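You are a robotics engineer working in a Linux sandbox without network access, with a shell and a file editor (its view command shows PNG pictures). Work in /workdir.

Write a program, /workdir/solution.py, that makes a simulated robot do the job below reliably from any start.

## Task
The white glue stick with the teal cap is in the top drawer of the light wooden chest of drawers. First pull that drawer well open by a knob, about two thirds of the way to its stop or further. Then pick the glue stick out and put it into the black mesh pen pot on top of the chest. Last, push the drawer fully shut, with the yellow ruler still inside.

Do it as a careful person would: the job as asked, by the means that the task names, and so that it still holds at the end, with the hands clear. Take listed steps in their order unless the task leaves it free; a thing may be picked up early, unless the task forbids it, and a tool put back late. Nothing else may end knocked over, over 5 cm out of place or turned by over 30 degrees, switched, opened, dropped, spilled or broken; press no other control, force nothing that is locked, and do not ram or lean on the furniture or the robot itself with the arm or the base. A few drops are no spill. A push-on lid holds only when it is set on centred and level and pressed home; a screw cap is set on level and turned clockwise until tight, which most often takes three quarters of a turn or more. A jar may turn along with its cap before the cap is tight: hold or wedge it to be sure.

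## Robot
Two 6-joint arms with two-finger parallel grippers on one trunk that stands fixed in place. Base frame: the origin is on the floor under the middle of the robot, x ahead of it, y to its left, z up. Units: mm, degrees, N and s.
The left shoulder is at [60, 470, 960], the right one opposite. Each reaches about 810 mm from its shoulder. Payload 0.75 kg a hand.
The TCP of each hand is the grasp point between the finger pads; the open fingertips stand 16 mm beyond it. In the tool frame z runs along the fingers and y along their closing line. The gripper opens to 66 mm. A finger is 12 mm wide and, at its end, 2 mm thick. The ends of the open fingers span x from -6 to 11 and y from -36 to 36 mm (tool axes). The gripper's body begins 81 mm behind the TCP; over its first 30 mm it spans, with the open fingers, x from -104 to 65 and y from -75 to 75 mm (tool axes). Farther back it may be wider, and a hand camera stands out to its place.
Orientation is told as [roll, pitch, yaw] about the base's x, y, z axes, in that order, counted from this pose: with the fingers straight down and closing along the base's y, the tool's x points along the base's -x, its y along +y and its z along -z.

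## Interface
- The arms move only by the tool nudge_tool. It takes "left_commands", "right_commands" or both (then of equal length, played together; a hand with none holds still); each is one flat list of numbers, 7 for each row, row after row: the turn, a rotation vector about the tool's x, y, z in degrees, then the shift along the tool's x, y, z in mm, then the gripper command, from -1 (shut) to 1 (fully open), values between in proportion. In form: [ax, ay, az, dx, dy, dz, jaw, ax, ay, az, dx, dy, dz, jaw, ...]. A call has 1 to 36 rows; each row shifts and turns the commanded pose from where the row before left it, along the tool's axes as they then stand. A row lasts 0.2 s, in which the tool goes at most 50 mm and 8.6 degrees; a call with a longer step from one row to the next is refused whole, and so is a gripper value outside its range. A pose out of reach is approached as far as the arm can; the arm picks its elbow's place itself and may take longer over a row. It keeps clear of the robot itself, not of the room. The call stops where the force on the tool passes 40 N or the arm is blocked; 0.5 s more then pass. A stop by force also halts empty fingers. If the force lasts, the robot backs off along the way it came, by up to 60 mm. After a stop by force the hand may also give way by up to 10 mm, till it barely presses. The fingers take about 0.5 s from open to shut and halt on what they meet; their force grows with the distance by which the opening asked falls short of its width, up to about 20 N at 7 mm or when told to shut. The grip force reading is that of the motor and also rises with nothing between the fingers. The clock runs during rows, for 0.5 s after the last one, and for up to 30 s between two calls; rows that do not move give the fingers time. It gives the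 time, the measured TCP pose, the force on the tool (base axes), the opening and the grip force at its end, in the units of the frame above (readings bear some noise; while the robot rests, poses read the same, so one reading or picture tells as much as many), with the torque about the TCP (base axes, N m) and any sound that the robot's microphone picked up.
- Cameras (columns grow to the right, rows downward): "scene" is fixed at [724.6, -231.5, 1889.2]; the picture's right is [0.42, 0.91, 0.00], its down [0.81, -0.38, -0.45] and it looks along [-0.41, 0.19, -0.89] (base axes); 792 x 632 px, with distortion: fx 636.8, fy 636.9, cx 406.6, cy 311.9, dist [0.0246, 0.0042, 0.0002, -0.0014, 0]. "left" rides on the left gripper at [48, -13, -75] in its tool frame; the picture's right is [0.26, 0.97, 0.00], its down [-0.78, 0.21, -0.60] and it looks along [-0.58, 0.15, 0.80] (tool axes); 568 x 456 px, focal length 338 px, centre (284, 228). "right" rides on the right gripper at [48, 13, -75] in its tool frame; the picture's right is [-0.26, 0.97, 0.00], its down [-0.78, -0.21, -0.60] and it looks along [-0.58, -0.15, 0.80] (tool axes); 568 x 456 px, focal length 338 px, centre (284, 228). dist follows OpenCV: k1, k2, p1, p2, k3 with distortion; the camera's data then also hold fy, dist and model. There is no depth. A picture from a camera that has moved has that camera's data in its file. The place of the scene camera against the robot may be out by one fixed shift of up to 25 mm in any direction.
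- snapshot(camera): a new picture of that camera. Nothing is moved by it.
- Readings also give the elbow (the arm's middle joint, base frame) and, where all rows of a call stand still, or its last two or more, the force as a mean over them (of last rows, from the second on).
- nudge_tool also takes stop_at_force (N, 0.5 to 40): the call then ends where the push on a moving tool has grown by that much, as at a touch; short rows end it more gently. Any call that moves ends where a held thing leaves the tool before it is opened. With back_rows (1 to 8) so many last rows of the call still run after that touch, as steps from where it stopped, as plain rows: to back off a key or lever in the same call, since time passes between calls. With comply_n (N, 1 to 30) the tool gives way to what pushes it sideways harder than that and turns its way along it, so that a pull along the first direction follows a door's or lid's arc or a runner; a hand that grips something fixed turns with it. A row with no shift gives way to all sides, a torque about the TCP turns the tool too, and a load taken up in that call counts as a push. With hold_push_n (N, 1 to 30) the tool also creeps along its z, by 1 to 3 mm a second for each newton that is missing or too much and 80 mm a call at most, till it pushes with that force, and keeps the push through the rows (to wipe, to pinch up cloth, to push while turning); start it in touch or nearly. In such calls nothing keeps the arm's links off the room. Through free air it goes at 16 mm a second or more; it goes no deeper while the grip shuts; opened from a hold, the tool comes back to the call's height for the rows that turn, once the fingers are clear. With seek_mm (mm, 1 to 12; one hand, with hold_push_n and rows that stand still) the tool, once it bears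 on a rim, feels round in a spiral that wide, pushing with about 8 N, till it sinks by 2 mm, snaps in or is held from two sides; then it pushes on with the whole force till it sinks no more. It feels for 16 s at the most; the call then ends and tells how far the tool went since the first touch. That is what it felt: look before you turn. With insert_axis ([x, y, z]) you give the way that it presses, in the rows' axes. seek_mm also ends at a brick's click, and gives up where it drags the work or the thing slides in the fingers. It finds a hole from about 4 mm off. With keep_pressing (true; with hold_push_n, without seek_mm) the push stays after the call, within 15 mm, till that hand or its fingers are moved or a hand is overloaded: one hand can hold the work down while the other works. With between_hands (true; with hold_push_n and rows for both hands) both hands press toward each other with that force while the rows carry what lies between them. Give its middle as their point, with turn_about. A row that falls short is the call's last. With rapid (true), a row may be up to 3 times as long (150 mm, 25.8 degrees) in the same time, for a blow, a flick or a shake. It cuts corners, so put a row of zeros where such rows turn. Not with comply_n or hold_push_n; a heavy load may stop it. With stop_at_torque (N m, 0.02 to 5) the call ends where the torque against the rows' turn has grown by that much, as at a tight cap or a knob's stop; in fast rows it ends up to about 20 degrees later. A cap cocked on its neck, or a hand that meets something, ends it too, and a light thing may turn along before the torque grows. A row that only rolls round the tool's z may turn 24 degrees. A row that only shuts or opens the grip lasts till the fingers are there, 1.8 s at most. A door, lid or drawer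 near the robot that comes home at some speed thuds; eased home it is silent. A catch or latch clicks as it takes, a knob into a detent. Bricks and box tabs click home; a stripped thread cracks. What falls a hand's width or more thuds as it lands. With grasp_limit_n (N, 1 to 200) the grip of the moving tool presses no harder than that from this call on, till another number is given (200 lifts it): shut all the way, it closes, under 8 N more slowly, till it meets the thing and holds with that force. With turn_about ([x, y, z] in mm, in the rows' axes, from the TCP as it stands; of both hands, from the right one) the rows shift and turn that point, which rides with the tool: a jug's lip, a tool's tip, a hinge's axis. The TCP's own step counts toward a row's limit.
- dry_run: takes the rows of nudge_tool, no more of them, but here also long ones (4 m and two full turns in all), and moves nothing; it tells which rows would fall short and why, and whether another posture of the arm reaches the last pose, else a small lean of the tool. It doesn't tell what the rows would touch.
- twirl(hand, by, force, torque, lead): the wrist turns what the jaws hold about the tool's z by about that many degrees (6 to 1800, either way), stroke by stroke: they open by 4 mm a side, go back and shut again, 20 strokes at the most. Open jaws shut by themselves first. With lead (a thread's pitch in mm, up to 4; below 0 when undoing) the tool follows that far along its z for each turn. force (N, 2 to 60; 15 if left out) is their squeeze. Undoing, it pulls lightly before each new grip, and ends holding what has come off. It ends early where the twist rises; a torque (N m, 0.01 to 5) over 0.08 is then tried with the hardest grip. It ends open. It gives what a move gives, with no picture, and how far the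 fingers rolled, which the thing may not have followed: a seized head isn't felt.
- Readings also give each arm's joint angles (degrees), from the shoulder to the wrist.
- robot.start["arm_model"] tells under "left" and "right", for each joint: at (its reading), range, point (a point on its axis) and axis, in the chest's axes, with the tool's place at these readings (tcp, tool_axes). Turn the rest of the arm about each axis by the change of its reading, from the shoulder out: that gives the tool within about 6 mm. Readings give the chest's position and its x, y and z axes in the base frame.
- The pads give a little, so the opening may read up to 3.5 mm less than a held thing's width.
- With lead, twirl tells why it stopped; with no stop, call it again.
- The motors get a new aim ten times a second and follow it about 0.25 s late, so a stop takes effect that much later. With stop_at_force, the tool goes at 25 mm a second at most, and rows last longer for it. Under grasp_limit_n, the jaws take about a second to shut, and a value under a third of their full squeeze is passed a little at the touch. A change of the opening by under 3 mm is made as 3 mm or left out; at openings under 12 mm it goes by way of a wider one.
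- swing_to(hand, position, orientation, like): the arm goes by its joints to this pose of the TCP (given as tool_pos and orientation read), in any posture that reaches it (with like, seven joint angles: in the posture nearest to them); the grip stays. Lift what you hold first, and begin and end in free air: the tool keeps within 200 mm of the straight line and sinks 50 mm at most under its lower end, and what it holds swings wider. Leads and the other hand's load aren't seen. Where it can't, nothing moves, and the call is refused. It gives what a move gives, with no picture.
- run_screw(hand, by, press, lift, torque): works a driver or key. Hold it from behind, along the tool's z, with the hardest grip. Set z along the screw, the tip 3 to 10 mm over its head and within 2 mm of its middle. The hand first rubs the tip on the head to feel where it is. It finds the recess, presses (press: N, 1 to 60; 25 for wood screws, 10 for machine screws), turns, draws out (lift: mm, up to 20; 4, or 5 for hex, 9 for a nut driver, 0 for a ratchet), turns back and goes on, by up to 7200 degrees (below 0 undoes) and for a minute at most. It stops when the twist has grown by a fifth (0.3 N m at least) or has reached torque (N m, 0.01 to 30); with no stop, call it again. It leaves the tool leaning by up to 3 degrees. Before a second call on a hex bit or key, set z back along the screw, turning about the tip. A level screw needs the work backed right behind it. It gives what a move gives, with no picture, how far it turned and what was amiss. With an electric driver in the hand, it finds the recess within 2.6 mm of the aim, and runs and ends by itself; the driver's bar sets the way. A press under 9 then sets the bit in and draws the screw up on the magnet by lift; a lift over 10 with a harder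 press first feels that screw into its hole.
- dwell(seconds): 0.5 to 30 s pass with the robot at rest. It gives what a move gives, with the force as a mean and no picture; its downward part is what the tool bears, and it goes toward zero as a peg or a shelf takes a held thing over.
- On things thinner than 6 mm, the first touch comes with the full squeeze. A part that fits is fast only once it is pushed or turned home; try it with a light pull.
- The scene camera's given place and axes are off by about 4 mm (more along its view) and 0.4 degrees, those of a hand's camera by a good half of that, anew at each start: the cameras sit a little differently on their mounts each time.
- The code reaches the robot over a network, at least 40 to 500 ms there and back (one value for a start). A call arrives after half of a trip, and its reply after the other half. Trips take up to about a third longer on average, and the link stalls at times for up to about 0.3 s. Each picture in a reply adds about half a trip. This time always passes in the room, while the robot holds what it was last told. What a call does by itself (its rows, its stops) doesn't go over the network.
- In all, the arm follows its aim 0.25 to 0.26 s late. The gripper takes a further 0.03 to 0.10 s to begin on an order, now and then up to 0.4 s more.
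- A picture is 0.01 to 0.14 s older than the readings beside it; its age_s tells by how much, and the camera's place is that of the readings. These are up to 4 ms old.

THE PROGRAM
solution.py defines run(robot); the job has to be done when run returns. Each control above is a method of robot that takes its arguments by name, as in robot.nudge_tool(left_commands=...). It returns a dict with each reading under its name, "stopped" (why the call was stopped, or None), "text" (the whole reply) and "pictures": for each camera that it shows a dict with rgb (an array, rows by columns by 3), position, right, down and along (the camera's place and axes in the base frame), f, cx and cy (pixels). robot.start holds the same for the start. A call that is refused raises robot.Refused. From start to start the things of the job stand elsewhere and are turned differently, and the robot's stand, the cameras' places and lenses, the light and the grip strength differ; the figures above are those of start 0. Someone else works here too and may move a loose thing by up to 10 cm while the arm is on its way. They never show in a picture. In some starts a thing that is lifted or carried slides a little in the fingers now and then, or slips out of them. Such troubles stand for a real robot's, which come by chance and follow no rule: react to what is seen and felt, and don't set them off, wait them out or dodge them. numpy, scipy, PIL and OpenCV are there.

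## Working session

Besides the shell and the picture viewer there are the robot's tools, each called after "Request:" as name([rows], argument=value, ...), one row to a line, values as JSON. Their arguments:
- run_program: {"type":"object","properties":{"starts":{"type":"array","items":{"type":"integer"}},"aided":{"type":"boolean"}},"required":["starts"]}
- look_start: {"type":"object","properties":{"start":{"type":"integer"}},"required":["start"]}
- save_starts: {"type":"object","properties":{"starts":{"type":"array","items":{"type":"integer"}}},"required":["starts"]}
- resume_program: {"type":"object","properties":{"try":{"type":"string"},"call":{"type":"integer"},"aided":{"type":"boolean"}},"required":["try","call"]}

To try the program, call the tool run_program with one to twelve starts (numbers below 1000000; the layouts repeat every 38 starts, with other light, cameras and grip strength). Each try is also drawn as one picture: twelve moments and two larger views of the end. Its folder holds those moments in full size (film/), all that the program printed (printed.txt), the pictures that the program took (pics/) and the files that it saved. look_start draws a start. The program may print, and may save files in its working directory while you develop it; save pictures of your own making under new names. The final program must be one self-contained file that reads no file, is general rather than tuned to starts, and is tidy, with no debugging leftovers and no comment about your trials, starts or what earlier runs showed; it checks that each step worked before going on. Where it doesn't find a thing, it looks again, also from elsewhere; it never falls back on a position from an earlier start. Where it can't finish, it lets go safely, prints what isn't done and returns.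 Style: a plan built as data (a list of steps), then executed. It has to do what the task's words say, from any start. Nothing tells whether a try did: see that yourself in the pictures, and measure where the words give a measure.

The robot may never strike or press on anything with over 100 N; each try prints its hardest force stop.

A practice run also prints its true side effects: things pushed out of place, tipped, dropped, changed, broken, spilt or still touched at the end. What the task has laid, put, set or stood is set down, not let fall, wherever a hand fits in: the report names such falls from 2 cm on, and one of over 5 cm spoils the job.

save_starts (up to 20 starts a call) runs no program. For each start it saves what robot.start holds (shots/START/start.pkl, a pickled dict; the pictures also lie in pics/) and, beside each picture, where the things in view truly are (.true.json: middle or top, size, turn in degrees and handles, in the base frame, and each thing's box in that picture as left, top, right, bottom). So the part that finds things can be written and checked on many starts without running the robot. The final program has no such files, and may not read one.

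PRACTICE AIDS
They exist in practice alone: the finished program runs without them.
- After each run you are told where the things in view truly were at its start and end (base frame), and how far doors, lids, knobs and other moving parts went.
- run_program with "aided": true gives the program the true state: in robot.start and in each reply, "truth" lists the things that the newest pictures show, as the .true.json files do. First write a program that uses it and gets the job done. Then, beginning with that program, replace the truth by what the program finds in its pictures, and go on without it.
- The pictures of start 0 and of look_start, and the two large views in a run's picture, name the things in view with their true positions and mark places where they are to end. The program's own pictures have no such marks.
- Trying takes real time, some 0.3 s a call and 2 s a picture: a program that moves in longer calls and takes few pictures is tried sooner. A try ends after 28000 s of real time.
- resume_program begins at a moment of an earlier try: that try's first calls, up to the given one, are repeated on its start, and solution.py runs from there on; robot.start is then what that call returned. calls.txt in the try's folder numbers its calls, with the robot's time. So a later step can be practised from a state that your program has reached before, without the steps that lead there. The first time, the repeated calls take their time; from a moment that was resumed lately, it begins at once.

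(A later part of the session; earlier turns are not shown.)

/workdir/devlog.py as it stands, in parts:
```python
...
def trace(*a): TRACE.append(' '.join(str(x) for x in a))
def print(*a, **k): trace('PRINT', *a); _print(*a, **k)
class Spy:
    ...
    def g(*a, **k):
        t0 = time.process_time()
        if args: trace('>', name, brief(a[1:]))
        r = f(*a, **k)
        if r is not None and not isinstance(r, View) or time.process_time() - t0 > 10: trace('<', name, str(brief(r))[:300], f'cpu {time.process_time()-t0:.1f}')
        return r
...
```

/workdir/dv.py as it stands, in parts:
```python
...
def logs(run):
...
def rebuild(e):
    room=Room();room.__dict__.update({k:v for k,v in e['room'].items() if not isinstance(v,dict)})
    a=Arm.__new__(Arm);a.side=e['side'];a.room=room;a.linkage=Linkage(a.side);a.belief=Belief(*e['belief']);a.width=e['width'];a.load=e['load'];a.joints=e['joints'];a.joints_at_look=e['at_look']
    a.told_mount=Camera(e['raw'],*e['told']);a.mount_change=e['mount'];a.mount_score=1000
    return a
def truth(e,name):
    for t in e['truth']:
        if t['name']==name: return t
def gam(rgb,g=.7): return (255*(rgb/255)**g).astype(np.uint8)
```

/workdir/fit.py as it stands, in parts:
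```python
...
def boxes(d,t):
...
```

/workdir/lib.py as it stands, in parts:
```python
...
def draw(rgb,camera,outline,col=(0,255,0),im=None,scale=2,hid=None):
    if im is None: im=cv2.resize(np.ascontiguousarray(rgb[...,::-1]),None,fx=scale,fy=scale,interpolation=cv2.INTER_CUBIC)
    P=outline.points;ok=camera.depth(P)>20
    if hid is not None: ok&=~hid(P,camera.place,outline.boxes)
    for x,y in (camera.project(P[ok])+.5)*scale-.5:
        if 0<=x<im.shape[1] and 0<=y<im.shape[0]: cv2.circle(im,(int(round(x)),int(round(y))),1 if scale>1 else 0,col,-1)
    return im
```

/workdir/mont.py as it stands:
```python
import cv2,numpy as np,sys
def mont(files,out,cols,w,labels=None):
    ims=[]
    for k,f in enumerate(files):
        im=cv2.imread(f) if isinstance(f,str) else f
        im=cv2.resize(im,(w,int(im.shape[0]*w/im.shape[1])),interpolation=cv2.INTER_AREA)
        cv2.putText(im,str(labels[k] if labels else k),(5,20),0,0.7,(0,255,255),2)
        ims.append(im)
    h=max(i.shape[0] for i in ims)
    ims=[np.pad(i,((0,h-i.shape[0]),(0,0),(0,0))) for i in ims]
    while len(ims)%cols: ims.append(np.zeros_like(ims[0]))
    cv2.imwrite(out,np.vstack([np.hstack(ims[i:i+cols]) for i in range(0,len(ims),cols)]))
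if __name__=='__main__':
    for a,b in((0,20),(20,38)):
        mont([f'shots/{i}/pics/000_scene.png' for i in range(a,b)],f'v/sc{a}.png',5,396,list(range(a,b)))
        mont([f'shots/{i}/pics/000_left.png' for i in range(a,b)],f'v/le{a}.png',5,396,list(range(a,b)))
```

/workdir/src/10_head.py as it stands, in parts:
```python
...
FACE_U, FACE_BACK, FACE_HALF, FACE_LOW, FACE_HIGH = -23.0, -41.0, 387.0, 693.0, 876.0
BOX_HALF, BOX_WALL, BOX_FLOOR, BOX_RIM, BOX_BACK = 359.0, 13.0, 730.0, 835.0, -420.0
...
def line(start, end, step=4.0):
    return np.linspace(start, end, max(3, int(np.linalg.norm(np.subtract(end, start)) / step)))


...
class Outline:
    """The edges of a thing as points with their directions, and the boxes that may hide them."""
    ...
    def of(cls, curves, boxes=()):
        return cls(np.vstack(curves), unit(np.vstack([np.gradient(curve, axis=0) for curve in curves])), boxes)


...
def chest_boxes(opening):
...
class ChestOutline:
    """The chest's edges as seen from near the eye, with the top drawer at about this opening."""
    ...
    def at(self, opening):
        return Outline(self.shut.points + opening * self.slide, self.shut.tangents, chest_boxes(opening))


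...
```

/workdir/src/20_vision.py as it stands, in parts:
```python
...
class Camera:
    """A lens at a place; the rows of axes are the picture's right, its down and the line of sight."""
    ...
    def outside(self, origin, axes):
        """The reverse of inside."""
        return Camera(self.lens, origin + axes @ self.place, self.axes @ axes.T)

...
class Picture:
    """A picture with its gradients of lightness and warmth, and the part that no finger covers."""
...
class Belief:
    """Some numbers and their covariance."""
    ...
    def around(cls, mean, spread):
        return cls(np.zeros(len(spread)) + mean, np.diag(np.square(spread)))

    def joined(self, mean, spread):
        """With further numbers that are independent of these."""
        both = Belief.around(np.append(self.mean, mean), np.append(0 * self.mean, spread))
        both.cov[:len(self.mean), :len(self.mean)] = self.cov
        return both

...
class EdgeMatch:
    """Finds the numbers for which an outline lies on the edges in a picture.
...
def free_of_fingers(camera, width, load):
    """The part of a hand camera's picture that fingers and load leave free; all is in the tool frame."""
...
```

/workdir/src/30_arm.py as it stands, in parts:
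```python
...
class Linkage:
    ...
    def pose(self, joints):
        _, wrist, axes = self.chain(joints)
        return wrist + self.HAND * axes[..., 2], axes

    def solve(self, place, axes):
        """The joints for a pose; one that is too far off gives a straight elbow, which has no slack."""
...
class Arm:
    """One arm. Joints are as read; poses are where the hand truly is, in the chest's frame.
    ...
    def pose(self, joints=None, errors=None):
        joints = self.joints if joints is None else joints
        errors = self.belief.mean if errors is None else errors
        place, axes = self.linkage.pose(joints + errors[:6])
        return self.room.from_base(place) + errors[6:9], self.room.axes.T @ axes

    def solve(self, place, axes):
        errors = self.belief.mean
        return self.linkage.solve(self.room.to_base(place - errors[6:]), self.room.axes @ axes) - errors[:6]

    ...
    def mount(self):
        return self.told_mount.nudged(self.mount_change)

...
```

```bash
cd /workdir; cat > sm.sh <<'EOF'
#!/bin/bash
# summary of traces
for r in "$@"; do echo "== $r"; grep -E "^(< (choose|plan_stroke|free_spots_)|> (take|set_down|stand_on|recover|give)|PRINT|   STOPPED|   SOUND|     load|     pot)" runs/$r/trace.txt | sed -E 's/stopped in row [0-9]+ //; s/\(the readings.*//; s/\(array//; s/np\.(float|int)64//g' | cut -c1-${W:-170}; done
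EOF
chmod +x sm.sh; ./sm.sh 017_start{5,6,14}; cut -c1-190 runs/017_start0/trace.txt | sed -n '/> pick/,$p' | grep -v "^  #.* [lr] [0-9]* at" | head -90; grep -B8 -A8 "met something" runs/017_start0/trace.txt | cut -c1-200
```

```text
== 017_start5
     pot True [ -73.7 -269.8] true ([ -76. , -267.6,  949. ]), 0)
< plan_stroke ['left', 0, [-8.2, 2.9, -5.0], 275.0] cpu 1.1
   STOPPED (left hand): the force on the tool passed its limit at 40 N 
   STOPPED (left hand): the force on the tool passed its limit at 40 N 
< choose_grasp ['Grasp(left w52.0 d18 a5 z[ -0.7  -0.6 -10. ] -3)', -14.2] cpu 27.0
> take ['Grasp(left w52.0 d18 a5 z[ -0.7  -0.6 -10. ] -3)']
     load [  4.1  -0.  -13.9] ang 5 -> [  1.8  -0.  -14.9] ang 5 centre [ 104.  -264.4  781.3] tilt 1 true ([ 102.9, -258.4,  779. ]), 0)
     load [  1.8  -0.  -14.9] ang 5 -> [  1.5  -0.  -12.7] ang 5 centre [ 106.4 -269.5  820.8] tilt 1 true ([ 105. , -263.4,  818. ]), 1)
     pot True [ -73.8 -269.8] true ([ -76. , -267.6,  949. ]), 0)
     load [  1.5  -0.  -12.7] ang 5 -> [  0.9   0.  -12.1] ang 5 centre [ -55.5 -273.2 1068.3] tilt 14 true ([ -60.5, -271.9, 1067. ]), 14)
     pot False [ -73.8 -269.8] true ([ -76. , -267.6,  949. ]), 0)
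     pot False [ -73.8 -269.8] true ([ -76. , -267.6,  949. ]), 0)
> set_down ['left', [[[-53.3, -277.3, 1105.0], [-3.2, 1.2, -9.4]], [[-73.9, -269.8, 1004.9], [-0.8, 0.3, -10.0]]], 36.0]
     pot True [ -73.6 -269.7] true ([ -76. , -267.6,  949. ]), 0)
< plan_stroke ['left', 0, [-8.2, 2.9, -5.0], 0.0] cpu 1.5
   SOUND heard: click
   STOPPED (left hand): the force on the tool passed its limit at 40 N 
     pot True [ -73.6 -269.8] true ([ -76. , -267.6,  949. ]), 0)
PRINT Done.
== 017_start6
     pot True [ -49.7 -275.4] true ([ -51.3, -272.6,  949. ]), 0)
< plan_stroke ['left', 0, [-8.7, 2.5, -4.3], 275.0] cpu 1.0
< choose_grasp ['Grasp(left w52.0 d18 a0 z[  0.   0. -10.] -3)', -13.3] cpu 30.2
> take ['Grasp(left w52.0 d18 a0 z[  0.   0. -10.] -3)']
     load [  2.5  -0.  -14. ] ang 0 -> [  0.9   0.  -14.7] ang 0 centre [ 146.2 -270.2  780.9] tilt 0 true ([ 142.5, -262.7,  779. ]), 1)
     load [  0.9   0.  -14.7] ang 0 -> [  1.1  -0.  -14.9] ang 0 centre [ 151.4 -271.4  823.4] tilt 0 true ([ 148.8, -263.4,  821. ]), 0)
     pot True [ -49.8 -275.1] true ([ -51.3, -272.6,  949. ]), 0)
     load [  1.1  -0.  -14.9] ang 0 -> [  0.9   0.  -14.8] ang 0 centre [ -36.1 -271.6 1066.9] tilt 15 true ([ -39.2, -269.1, 1065. ]), 14)
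     pot True [ -50.3 -275.1] true ([ -51.3, -272.6,  949. ]), 0)
> set_down ['left', [[[-29.5, -282.7, 1102.2], [-2.4, 0.9, -9.7]], [[-49.5, -275.4, 1002.2], [-0.0, 0.0, -10.0]]], 36.0]
     pot True [ -48.9 -274.6] true ([ -51.3, -272.6,  949. ]), 0)
< plan_stroke ['left', 0, [-8.2, 2.9, -5.0], 0.0] cpu 1.5
   SOUND heard: click
   STOPPED (left hand): the force on the tool changed by as much as was asked; the commanded pose now li
     pot True [ -48.8 -275. ] true ([ -51.3, -272.6,  949. ]), 0)
PRINT Done.
== 017_start14
     pot True [ -68.6 -265.9] true ([ -70. , -264.5,  949. ]), 0)
< plan_stroke ['left', 0, [-6.4, 3.8, -6.6], 275.0] cpu 0.6
< choose_grasp ['Grasp(left w52.0 d13 a35 z[-5.7 -0.  -8.2] -9)', -19.3] cpu 12.7
> take ['Grasp(left w52.0 d13 a35 z[-5.7 -0.  -8.2] -9)']
     load [10.   0.  -6.6] ang 35 -> [ 7.3  0.  -8.5] ang 37 centre [  14.  -284.8  780. ] tilt 3 true ([  10.6, -280. ,  779. ]), 0)
     load [ 7.3  0.  -8.5] ang 37 -> [ 7.1  0.  -8.3] ang 36 centre [  56.  -299.   902.8] tilt 1 true ([  51.6, -297. ,  905. ]), 0)
     pot True [ -68.5 -265.9] true ([ -70. , -264.5,  949. ]), 0)
     load [ 7.1  0.  -8.3] ang 36 -> [ 6.9  0.  -8.4] ang 35 centre [ -56.4 -275.7 1067.3] tilt 10 true ([ -62.9, -272.9, 1070. ]), 10)
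     pot True [ -68.7 -265.8] true ([ -70. , -264.5,  949. ]), 0)
> set_down ['left', [[[-56.5, -276.0, 1107.7], [-5.4, 4.5, -7.1]], [[-67.6, -266.7, 1005.9], [-3.8, 3.2, -8.7]]], 36.0]
     pot True [ -68.1 -265. ] true ([ -70. , -264.5,  949. ]), 0)
< plan_stroke ['left', 0, [-6.4, 3.8, -6.6], 0.0] cpu 1.8
   SOUND heard: click
   STOPPED (left hand): the force on the tool passed its limit at 40 N 
     pot True [ -68.3 -265.6] true ([ -70. , -264.5,  949. ]), 0)
PRINT Done.
> pick []
  #47 scene t 280.9+-2.2 true 279.5
> choose_grasp [[[57.0, -81.3, 826.6], [57.0, -81.3, 729.6]]]
> free_spots []
< free_spots [[169.9, -270.0], [169.9, -225.0], [169.9, -180.0], [169.9, -135.0], [169.9, -90.0], [169.9, -45.0], [169.9, 0.0], [169.9, 45.0], [169.9, 90.0], [169.9, 135.0], [134.9, -270.0],
< choose_grasp ['Grasp(left w52.0 d13 a-55 z[-3.5  7.4 -5.7] -17)', -36.1] cpu 42.6
> choose_grasp [[[119.1, -81.3, 826.6], [119.1, -81.3, 729.6]]]
< choose_grasp ['Grasp(left w52.0 d13 a-45 z[ 1.2  7.  -7.1] -15)', -29.4] cpu 28.3
> pull_to [343.0]
> stroke [343.0]
< plan_stroke ['right', 1, [-10.0, 0.0, 0.0], 343.0] cpu 1.5
> grip_knob ['right', 1, [-10.0, 0.0, 0.0]]
  #50 look right scores [82. 85.] err [-0.7  0.1 -0.1  2.2 -0.9  1.5 12.4 -1.7 -1.6] t 278.9+-1.9 true 279.5 jump [5.3 0.8 2. ] at [364.2 202.3 790.4] doubt 3
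  #52 look right scores [98. 97.] err [-0.7  0.  -0.2  2.3 -0.9  1.6 13.1 -2.1 -1.6] t 279.0+-1.5 true 279.5 jump [0.2 0.1 1.5] at [314.5 202.1 785.3] doubt 2
> drag ['right', 343.0, np.int64(35)]
   STOPPED stopped in row 3 (right hand): the force on the tool passed its limit at 40 N (the readings are from after the
< drag True cpu 0.0
  #66 look right scores [96. 97.] err [-0.7  0.1 -0.3  2.2 -1.   1.7 14.2 -2.5 -2.6] t 342.0+-2.3 true 343.0 jump [ 1.  -0.2 -1.6] at [432.9 202.4 777.2] doubt 3
< stroke True cpu 5.6
< pick None cpu 77.2
> find_stick []
  #67 scene t 343.0+-2.3 true 343.0
     stick True [120.7 -80.9 778.1] true (array([117.4, -79.2, 779. ]), 0)
> pick []
  #69 scene t 343.0+-2.3 true 343.0
> choose_grasp [[[120.7, -80.9, 826.6], [120.7, -80.9, 729.6]]]
< choose_grasp ['Grasp(left w52.0 d13 a-45 z[ 1.2  7.  -7.1] -15)', -29.7] cpu 27.9
> take ['Grasp(left w52.0 d13 a-45 z[ 1.2  7.  -7.1] -15)']
> view_of ['left', [120.7, -80.9, 807.2], 240]
  #73 look left scores [66. 66.] err [ 0.1 -0.   0.4 -2.4  0.4 -0.4  7.1 -0.9  1.6] t 343.0+-2.3 true 343.0 jump [-2.4 -0.9 -0.6] at [ 106.8 -176.1  928.3] doubt 4
     stick True [119.  -81.3 776.8] true (array([117.4, -79.2, 779. ]), 0)
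  #76 look left scores [21. 21.] err [ 0.1  0.1  0.5 -2.5  0.5 -0.5  7.3 -1.2  1.6] t 343.0+-2.3 true 343.0 jump [ 0.1 -1.1 -1.6] at [ 106.4 -137.6  879.3] doubt 7
     stick True [120.3 -84.5 777.2] true (array([117.4, -79.2, 779. ]), 0)
  #78 look left scores [21. 21.] err [ 0.2  0.1  0.5 -2.5  0.6 -0.5  7.4 -1.2  1.6] t 343.0+-2.3 true 343.0 jump [ 0.6 -0.4 -0.8] at [ 115.4 -110.   841.4] doubt 6
     stick True [121.  -85.6 777.4] true (array([117.4, -79.2, 779. ]), 0)
  #80 look left scores [21. 22.] err [ 0.2  0.1  0.5 -2.5  0.7 -0.5  7.4 -1.2  1.5] t 343.0+-2.3 true 343.0 jump [ 0.5 -0.2 -0.5] at [121.4 -86.8 815.8] doubt 6
     stick True [121.4 -85.9 777.4] true (array([117.4, -79.2, 779. ]), 0)
  #82 look left scores [8. 8.] err [ 0.2  0.1  0.5 -2.5  0.7 -0.5  7.4 -1.2  1.5] t 343.0+-2.3 true 343.0 jump [0. 0. 0.] at [121.9 -85.9 815.7] doubt 6
     load [-6.7 -0.  -5.2] ang -45 -> [-7.8  0.  -6.6] ang -45 centre [122.  -85.1 777.4] tilt 0 true (array([118.8, -79.2, 779. ]), 1)
> withdraw []
   STOPPED stopped in row 8 (left hand): the held thing left the tool; the commanded pose is now the measured one
PRINT pick the glue stick out: the hand met something
> recover []
> withdraw []
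> withdraw []
> find_stick []
  #88 scene t 343.0+-2.4 true 343.0
     stick True [ 124.9 -100.3  778.1] true (array([121.6, -97.6, 779. ]), 0)
> pick []
  #91 scene t 343.0+-2.3 true 343.0
> choose_grasp [[[124.9, -100.3, 826.6], [124.9, -100.3, 729.6]]]
< choose_grasp ['Grasp(left w52.0 d13 a-40 z[ 1.7  6.2 -7.7] -12)', -24.5] cpu 28.4
> take ['Grasp(left w52.0 d13 a-40 z[ 1.7  6.2 -7.7] -12)']
> view_of ['left', [124.9, -100.3, 807.2], 240]
  #95 look left scores [73. 69.] err [ 0.1 -0.1  0.4 -2.4  0.5 -0.4  8.7 -3.4  2.1] t 342.3+-2.2 true 343.0 jump [ 0.6 -1.1  3.5] at [ 117.2 -193.7  936.8] doubt 6
     stick True [ 124.6 -102.3  777.2] true (array([121.6, -97.6, 779. ]), 0)
  #98 look left scores [22. 22.] err [ 0.1 -0.   0.4 -2.4  0.7 -0.4  8.9 -3.7  2. ] t 342.2+-2.2 true 343.0 jump [ 0.6 -1.1 -1.2] at [ 110.6 -150.1  891.3] doubt 6
     stick True [ 126.4 -106.2  778.5] true (array([121.6, -97.6, 779. ]), 0)
  #100 look left scores [20. 21.] err [ 0.1  0.   0.4 -2.4  0.8 -0.4  8.8 -3.7  2. ] t 342.2+-2.2 true 343.0 jump [ 0.1 -0.4 -0.9] at [ 118.9 -127.4  844.7] doubt 7
     stick True [ 126.4 -107.2  778.6] true (array([121.6, -97.6, 779. ]), 0)
  #104 look left scores [20. 21.] err [ 0.1  0.1  0.4 -2.5  0.9 -0.4  8.9 -3.6  2. ] t 342.2+-2.2 true 343.0 jump [ 0.  -0.3 -0.7] at [ 126.2 -107.5  816.1] doubt 8
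     stick True [ 126.2 -107.8  778.7] true (array([121.6, -97.6, 779. ]), 0)
  #110 look left scores [7. 7.] err [ 0.1  0.1  0.4 -2.5  0.9 -0.4  8.9 -3.6  2. ] t 342.2+-2.2 true 343.0 jump [0. 0. 0.] at [ 125.8 -106.3  824.2] doubt 8
     load [-5.9  0.  -6. ] ang -40 -> [-1.1 -0.  -2.7] ang -38 centre [ 125.8 -105.5  778.5] tilt 2 true (array([121.6, -97.6, 779. ]), 0)
> withdraw []
< take None cpu 14.5
< pick None cpu 43.6
> put []
  #112 look left scores [19. 35.] err [ 0.4 -0.5 -0.3  2.9 -0.3  1.3  2.4 -0.   1. ] t 342.1+-2.2 true 343.0 jump [ 3.8 12.1 16.3] at [ 135.3 -159.   924.4] doubt 11
     load [-1.1 -0.  -2.7] ang -38 -> [-0.9 -0.  -3.3] ang -38 centre [ 139.9 -156.7  879.3] tilt 8 true (array([ 127.3, -162.6,  863. ]), 0)
  #113 scene t 343.0+-2.3 true 343.0
     pot True [ -54.1 -266.6] true (array([ -57.3, -265.2,  949. ]), 0)
  #116 look left scores [37. 47.] err [ 0.6 -0.9 -0.5 -0.4  2.1 -1.9  1.4 -2.   2.7] t 343.0+-2.3 true 343.0 jump [-8.8 -9.5 10.6] at [ -44.1 -295.6 1135.5] doubt 9
     load [-0.9 -0.  -3.3] ang -38 -> [-1.1 -0.  -2.9] ang -39 centre [ -55.4 -289.9 1091.7] tilt 17 true (array([ -58., -280., 1080.]), 16)
  #117 scene t 343.0+-2.3 true 343.0
     pot True [ -54.1 -266.5] true (array([ -57.3, -265.2,  949. ]), 0)
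> set_down ['left', [[[-36.2, -281.6, 1114.1], [-6.2, 5.2, -5.9]], [[-54.8, -265.9, 1014.1], [-4.8, 4.0, -7.8]]], 36.0]
> withdraw []
> find_pot []
  #125 scene t 343.0+-2.3 true 343.0
     pot True [ -54.1 -266.7] true (array([ -57.3, -265.2,  949. ]), 0)
> find_stick []
  #126 scene t 343.0+-2.3 true 343.0
     stick True [ -53.5 -261.9  948.4] true (array([ -56.6, -258.8,  952. ]), 0)
< put None cpu 17.7
> stroke [0.0]
< plan_stroke ['right', 0, [-7.1, 1.2, -7.0], 134.2] cpu 2.4
> grip_knob ['right', 0, [-7.1, 1.2, -7.0]]
  #129 look right scores [46. 61.] err [-0.9  0.1 -0.7  1.9 -1.2  2.4 10.7 -5.3 -3. ] t 343.0+-2.2 true 343.0 jump [-6.4 -3.5  1.4] at [ 391.7 -210.8  850.7] doubt 3
  #131 look right scores [45. 48.] err [-0.7 -0.  -0.7  2.3 -1.3  2.4 13.8 -4.3 -1.5] t 341.2+-1.8 true 343.0 jump [ 3.9 -0.3  1.6] at [ 371.4 -205.   812.2] doubt 2
  #80 look left scores [21. 22.] err [ 0.2  0.1  0.5 -2.5  0.7 -0.5  7.4 -1.2  1.5] t 343.0+-2.3 true 343.0 jump [ 0.5 -0.2 -0.5] at [121.4 -86.8 815.8] doubt 6
     stick True [121.4 -85.9 777.4] true (array([117.4, -79.2, 779. ]), 0)
  #81 l 4 at [121.9 -85.9 815.7] lag [ 3.3 -0.9 -2.1] q [ 43  58  53  23  25 -26] F [ 0 -8  4] w 23.5 20 T 277.2
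  #82 look left scores [8. 8.] err [ 0.2  0.1  0.5 -2.5  0.7 -0.5  7.4 -1.2  1.5] t 343.0+-2.3 true 343.0 jump [0. 0. 0.] at [121.9 -85.9 815.7] doubt 6
     load [-6.7 -0.  -5.2] ang -45 -> [-7.8  0.  -6.6] ang -45 centre [122.  -85.1 777.4] tilt 0 true (array([118.8, -79.2, 779. ]), 1)
> withdraw []
   STOPPED stopped in row 8 (left hand): the held thing left the tool; the commanded pose is now the measured one
  #83 l 16 at [ 122.9 -117.4  864.9] lag [0. 0. 0.] q [ 43  47  65  23  25 -26] F [  2 -14  -1] w 0.0 16 T 284.4
PRINT pick the glue stick out: the hand met something
> recover []
  #84 l 1 at [ 122.9 -117.3  865.1] lag [ 0.  -0.1 -0.2] q [ 43  47  65  23  25 -26] F [  0 -12  -2] w 0.0 16 T 285.4
  #85 l 4 at [ 123.  -117.1  865.2] lag [-0.  -0.3 -0.3] q [ 43  47  65  23  25 -27] F [0 7 0] w 36.0 0 T 287.1
> withdraw []
  #86 l 8 at [ 129.2 -165.1  895. ] lag [ 1.5  0.1 15.1] q [ 43  35  81  26  22 -29] F [-2 21 -4] w 36.0 0 T 290.0
  #87 r 1 at [ 620.6   42.  1152.3] lag [-4.   0.2 -1.9] q [ -2 -20  93   1 108  -2] F [-5  4  9] w 66.0 0 T 291.0
> withdraw []
> find_stick []
```

```bash
cd /workdir; sed -n '/> drag/,/< drag/p' runs/017_start5/trace.txt | cut -c1-150 | head -24; cat > t52.py <<'EOF'
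from dv import *
ims=[];lab=[]
def inner(t):
    b=FACE_BACK+t-BOX_WALL;h=BOX_HALF-BOX_WALL;c=[]
    for z in (BOX_FLOOR,BOX_RIM):
        c+=[line((b,-h,z),(b,h,z))]+[line((b,s*h,z),(BOX_BACK+t,s*h,z)) for s in(-1,1)]
    c+=[line((b,s*h,BOX_FLOOR),(b,s*h,BOX_RIM)) for s in (-1,1)]+[line((BOX_BACK+t,-h,BOX_FLOOR),(BOX_BACK+t,h,BOX_FLOOR))]
    return Outline.of(c,chest_boxes(t))
for spec in sys.argv[1:]:
    run,ns=spec.split(':')
    for e in logs(run):
        if str(e['n']) in ns.split(','):
            cam=Camera(e['raw'],*e['cam']);im=draw(gam(e['raw']['rgb']),cam,ChestOutline(e['cam'][0],e['opening']).at(e['opening']),hid=hidden)
            draw(None,cam,inner(e['opening']),(0,0,255),im,hid=hidden);ims.append(im);lab.append(f"{run[9:]} {e['n']}")
mont(ims,'v/a.png',3,640,lab)
EOF
grep -h "look left" runs/017_start{6,14}/trace.txt | cut -c1-40 | tr '\n' ' '; python3 t52.py 017_start0:73,76,112,116 016_start5:33,36,38 016_start30:50,53
```

```text
> drag ['left', 275.0, np.int64(0)]
  #9 l 9 at [  25.5 -200.   783.6] lag [26.1 10.1  0.3] q [ 44  54  79 -83  57 -20] F [-14 -21   6] w 31.5 33 T 47.0
  #10 l 9 at [  73.4 -200.2  783.4] lag [28.2  9.5  0.5] q [ 50  55  78 -79  62 -20] F [-15 -27   8] w 31.5 33 T 49.5
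  #11 l 9 at [ 120.6 -200.4  783.4] lag [31.   8.   0.5] q [ 55  56  76 -76  66 -20] F [-18 -25   9] w 31.5 33 T 52.0
  #12 l 9 at [ 171.6 -200.4  783.3] lag [30.   6.1  0.6] q [ 61  57  73 -72  71 -20] F [-20 -31  12] w 31.5 33 T 54.5
   STOPPED stopped in row 9 (left hand): the force on the tool passed its limit at 40 N (the readings are from after the 
  #13 l 9 at [ 216.8 -201.1  783.3] lag [0. 0. 0.] q [ 66  60  68 -69  76 -21] F [7 9 0] w 31.5 33 T 57.0
  #14 l 7 at [ 224.3 -200.8  783.2] lag [31.1  2.1  0.6] q [ 67  60  68 -69  76 -20] F [-22 -23   5] w 31.2 32 T 59.2
   STOPPED stopped in row 6 (left hand): the force on the tool passed its limit at 40 N (the readings are from after the 
  #15 l 6 at [ 255.3 -200.8  783.1] lag [0. 0. 0.] q [ 70  62  62 -67  80 -22] F [-2 -5  1] w 31.2 32 T 61.6
  #16 l 4 at [ 255.  -200.8  782.9] lag [8.3 1.9 0.9] q [ 70  61  65 -68  77 -20] F [-2 -2  0] w 31.2 33 T 63.1
  #17 l 4 at [ 255.2 -200.7  783. ] lag [16.1  1.2  0.9] q [ 70  61  65 -68  77 -20] F [-19 -20   3] w 31.2 32 T 64.6
  #18 l 4 at [ 255.4 -200.7  783.1] lag [23.9  0.6  0.7] q [ 70  62  64 -67  78 -21] F [-24 -26   5] w 31.2 32 T 66.1
  #19 l 4 at [ 260.  -200.9  783.2] lag [27.3  0.4  0.7] q [ 70  62  62 -67  79 -22] F [-25 -23   5] w 31.2 33 T 67.6
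  #20 l 4 at [ 268.5 -200.8  783.4] lag [26.8  0.2  0.4] q [ 71  63  61 -66  80 -22] F [-26 -23   5] w 31.2 32 T 69.2
  #21 l 4 at [ 275.9 -200.8  783.4] lag [27.5 -0.3  0.5] q [ 72  63  59 -66  81 -22] F [-26 -25   5] w 31.2 32 T 70.7
< drag False cpu 0.1
> drag ['left', 0.0, np.int64(20)]
  #73 l 9 at [ 254.5 -199.6  781.6] lag [-26.3   5.7  12.4] q [ 69  58  70 -69  72 -20] F [24 21 -7] w 30.9 32 T 220.4
  #74 l 9 at [ 204.8 -199.2  780.8] lag [-26.5   4.3  13.2] q [ 64  55  76 -72  67 -19] F [20 12 -3] w 30.9 33 T 222.9
  #75 l 9 at [ 154.1 -199.4  780.5] lag [-25.9   2.2  13.5] q [ 58  53  80 -77  62 -18] F [19 14 -3] w 30.7 33 T 225.4
  #76 l 9 at [ 102.5 -199.2  780.3] lag [-24.2  -0.3  13.7] q [ 52  52  83 -81  58 -18] F [16 13 -3] w 30.7 32 T 227.9
  #77 l 9 at [  55.1 -199.2  780.2] lag [-26.9  -2.6  13.8] q [ 47  52  84 -84  53 -18] F [14  0  0] w 30.7 32 T 230.4
  #78 l 6 at [  25.5 -199.2  780.2] lag [-27.9  -4.4  13.8] q [ 43  52  84 -87  51 -19] F [14 -5  1] w 30.7 32 T 232.3
  #0 look left scores [108. 108.] err [    #4 look left scores [108. 110.] err [    #6 look left scores [66. 64.] err [ 0.   #21 look left scores [80. 81.] err [ 0   #28 look left scores [108. 111.] err [   #31 look left scores [28. 27.] err [ 0   #33 look left scores [-0.  0.] err [ 0   #35 look left scores [-inf -inf] err [   #37 look left scores [-inf -inf] err [   #39 look left scores [4. 5.] err [ 0.1   #43 look left scores [45. 47.] err [ 0   #59 look left scores [54. 57.] err [ 0   #61 look left scores [39. 49.] err [ 0   #80 look left scores [52. 52.] err [ 0   #0 look left scores [85. 85.] err [ 0.   #4 look left scores [47. 42.] err [ 0.   #6 look left scores [27. 37.] err [ 0.   #21 look left scores [63. 52.] err [ 0   #28 look left scores [116. 114.] err [   #31 look left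 scores [ 8. 11.] err [ 0   #33 look left scores [4. 4.] err [ 0.4   #36 look left scores [-inf -inf] err [   #38 look left scores [-inf -inf] err [   #40 look left scores [64. 60.] err [ 0   #44 look left scores [41. 41.] err [ 0   #56 look left scores [47. 47.] err [ 0   #58 look left scores [28. 34.] err [ 0   #75 look left scores [25. 29.] err [ 0 
```

View /workdir/v/a.png

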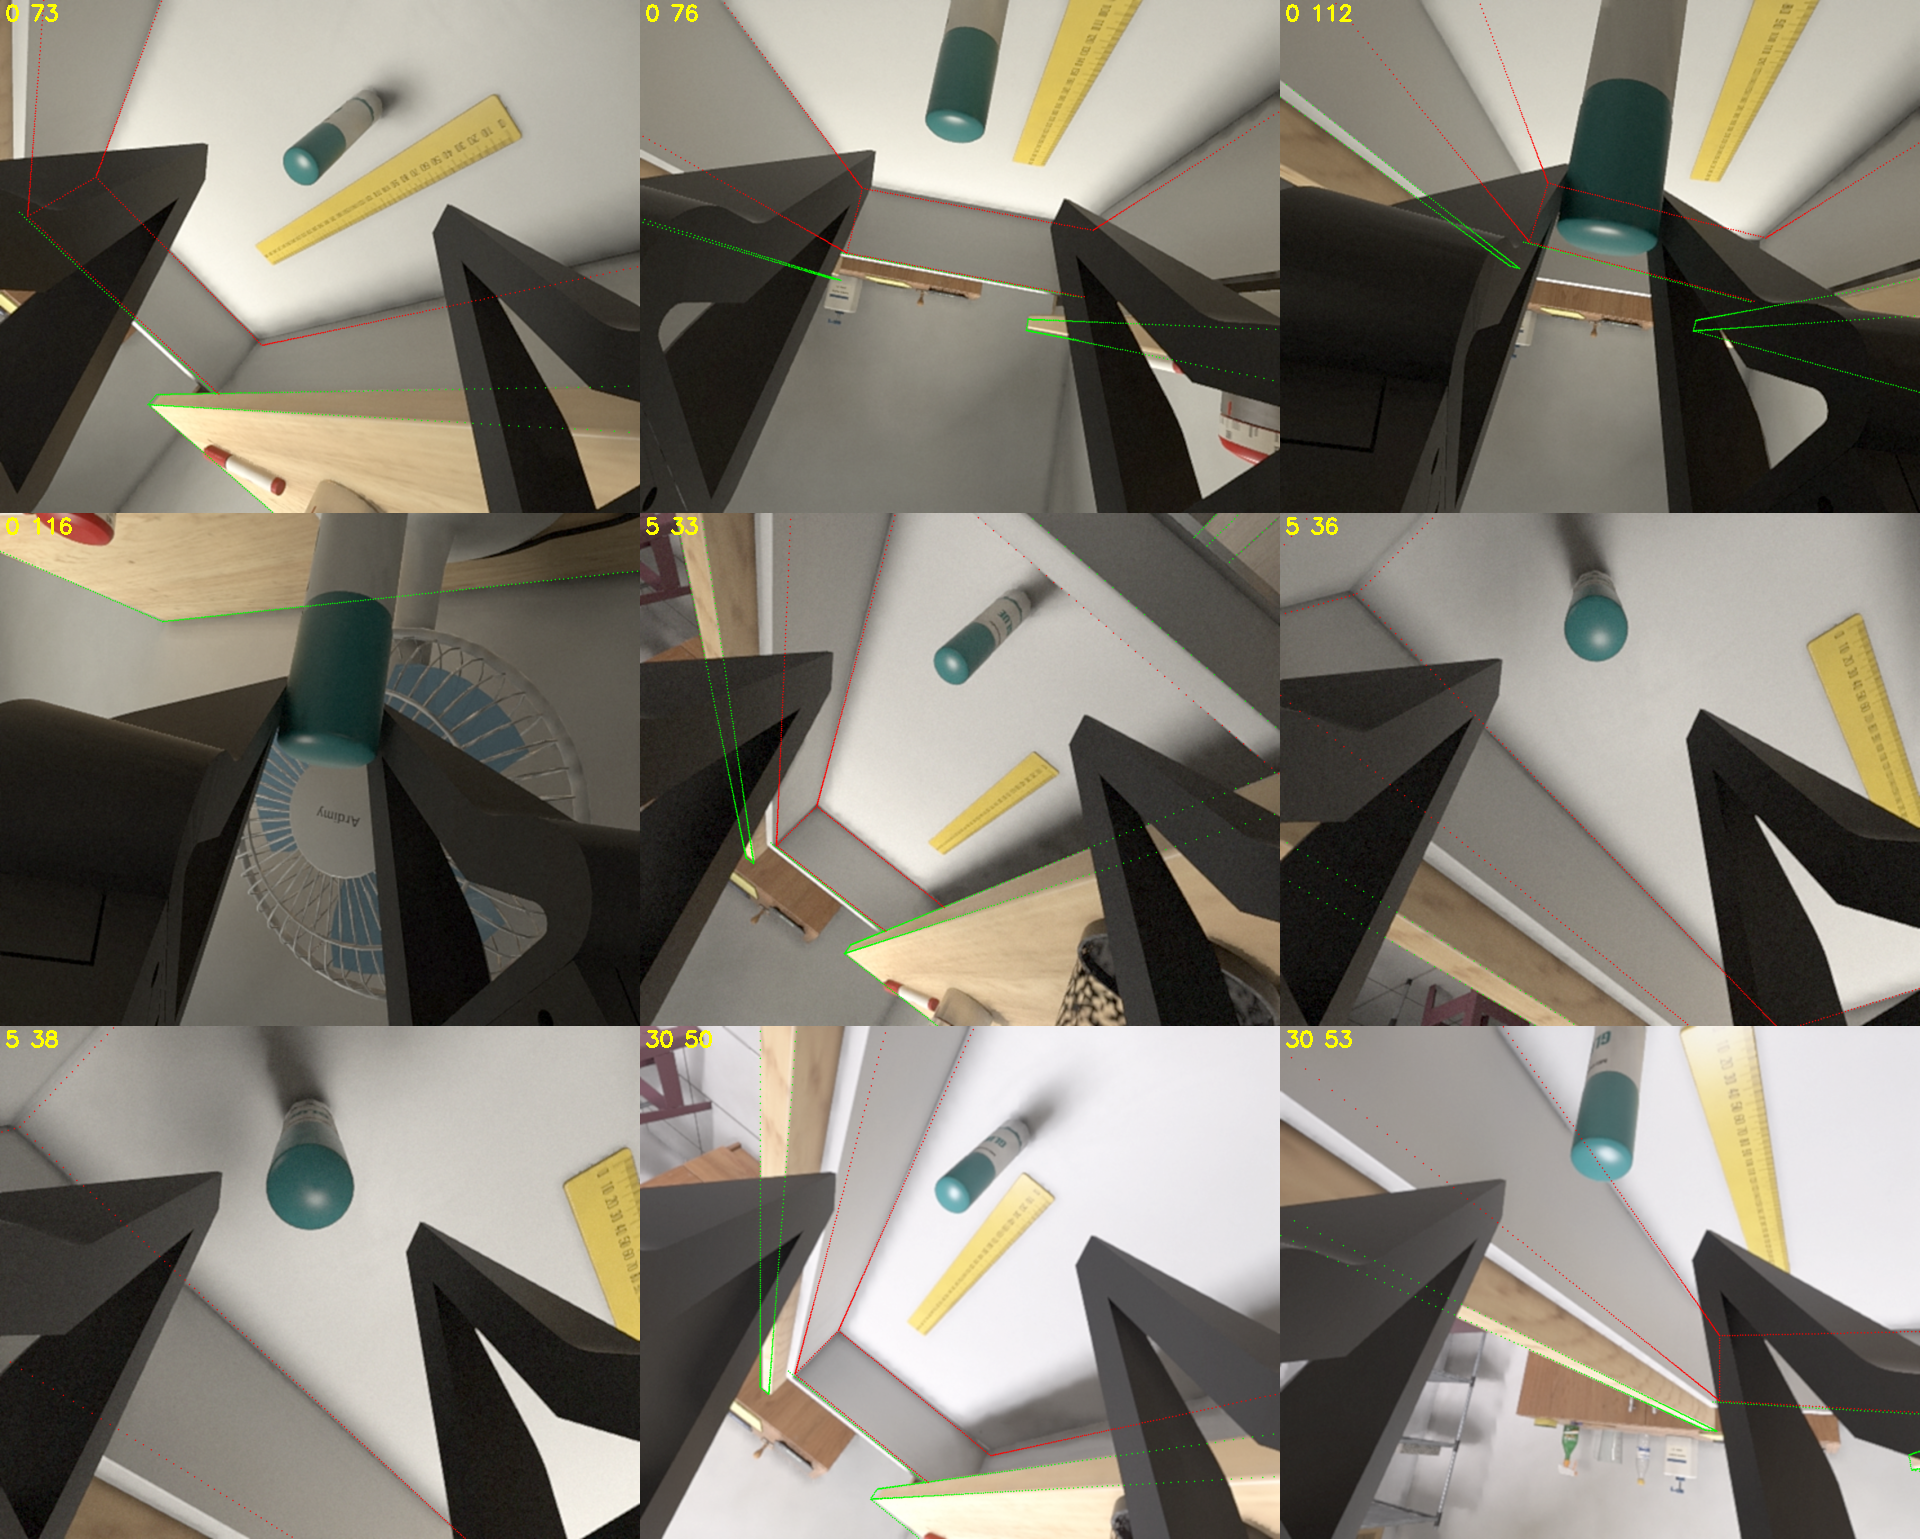

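```bash
cd /workdir; cat > t53.py <<'EOF'
from dv import *
import multiprocessing
G0=np.array([841,841,346,359,13,-414,730.])
def inner(t,g):
    rim,frim,h,H,wall,back,floor=g;b=FACE_BACK+t-wall;L=lambda p,q,n:np.linspace(p,q,n)
    c=[L((b,-h,floor),(b,h,floor),170),L((b,-h,frim),(b,h,frim),170),L((b+wall,-h,frim),(b+wall,h,frim),170),L((back+t,-h,floor),(back+t,h,floor),170)]
    for s in(-1,1): c+=[L((b,s*y,z),(back+t,s*y,z),90) for y,z in((h,floor),(h,rim),(H,rim))]
    return Outline.of(c)
def one(e):
    a=rebuild(e);raw=e['raw'];told,mount=Camera.of(raw),a.mount();axes=told.axes.T@a.told_mount.axes;q=a.linkage.solve(told.place-axes@a.told_mount.place,axes)
    d=truth(e,'top chest drawer');t=d['now'] if d else e['opening']
    ch=ChestOutline(e['cam'][0],t).at(t);keep=np.abs(ch.points[:,2]-BOX_RIM)>0.01;boxes=ch.boxes.copy();boxes[5:,0]+=2;boxes[5:,1]-=2
    def model(x):
        i=inner(t,x[9:]);return mount.outside(*a.pose(q,x)),Outline(np.vstack([ch.points[keep],i.points]),np.vstack([ch.tangents[keep],i.tangents]),boxes)
    m=EdgeMatch(Picture(raw['rgb'],free_of_fingers(mount,a.width,a.load)),model,Belief.around(e['after'],np.array(Arm.SPREAD)*0.3).joined(G0,[5,5,3,3,3,5,1]),noise=2)
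    return e['run'],e['n'],m.score,m.belief.mean[9:],np.sqrt(np.diag(m.belief.cov))[9:]
E=[e for r in '016_start0 016_start5 016_start30 017_start0 017_start6 017_start14'.split() for e in logs(r) if e['side']!='scene' and e['opening']>200 and e['sure'] and 0<e['cam'][0][0]<e['opening']-40]
R=multiprocessing.Pool(2).map(one,E)
for r in R:
    if r[2]>90: print(r[0],r[1],round(r[2]),r[3],r[4])
X=np.array([r[3] for r in R if r[2]>60]);S=np.array([r[4] for r in R if r[2]>60])
for k in range(7): g=S[:,k]<0.6*[5,5,3,3,3,5,2][k];print(k,g.sum(),np.percentile(X[g,k],[25,50,75]) if g.any() else None)
EOF
OMP_NUM_THREADS=1 python3 t53.py
```

```text
016_start0 49 95 [ 841.   841.   345.3  359.    13.  -410.4  729.7] [5.  5.  2.8 3.  3.  1.9 0.9]
016_start5 33 197 [ 847.3  846.2  347.3  359.3   11.9 -414.   729.7] [1.2 0.5 1.4 1.4 0.5 5.  0.8]
016_start5 36 113 [ 841.   846.2  346.9  359.    12.5 -414.   730. ] [5.  0.4 2.5 3.  0.5 5.  1. ]
016_start30 50 154 [ 842.   846.4  345.8  358.5   12.  -407.5  729.9] [1.1 0.6 2.5 2.9 0.4 2.1 0.8]
016_start30 53 123 [ 841.   846.1  346.   359.    13.5 -414.   730.2] [5.  0.5 3.  3.  0.6 5.  1. ]
016_start30 70 108 [ 842.6  841.   343.5  360.2   13.  -414.   729.8] [1.3 5.  1.5 2.2 3.  5.  0.9]
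017_start0 73 135 [ 841.5  843.   344.6  359.    12.8 -406.2  729.4] [1.3 1.  2.4 3.  0.7 1.2 0.9]
017_start0 95 138 [ 840.9  843.3  344.4  359.    12.6 -406.4  729.4] [1.2 1.  2.5 3.  0.7 1.2 0.9]
017_start6 28 187 [ 841.3  846.6  346.5  359.1   12.  -410.9  729.9] [1.2 0.5 1.4 1.4 0.4 2.4 0.8]
017_start14 28 150 [ 841.   841.   343.5  355.7   14.6 -414.   729.9] [1.3 5.  0.7 0.5 1.6 5.  0.9]
0 13 [841.5 842.1 845.2]
1 11 [843.3 846.1 846.3]
2 4 [343.5 345.  346.7]
3 4 [356.9 358.2 359.1]
4 9 [12.  12.6 13.5]
5 7 [-410.6 -410.  -407. ]
6 19 [729.7 729.9 729.9]
```

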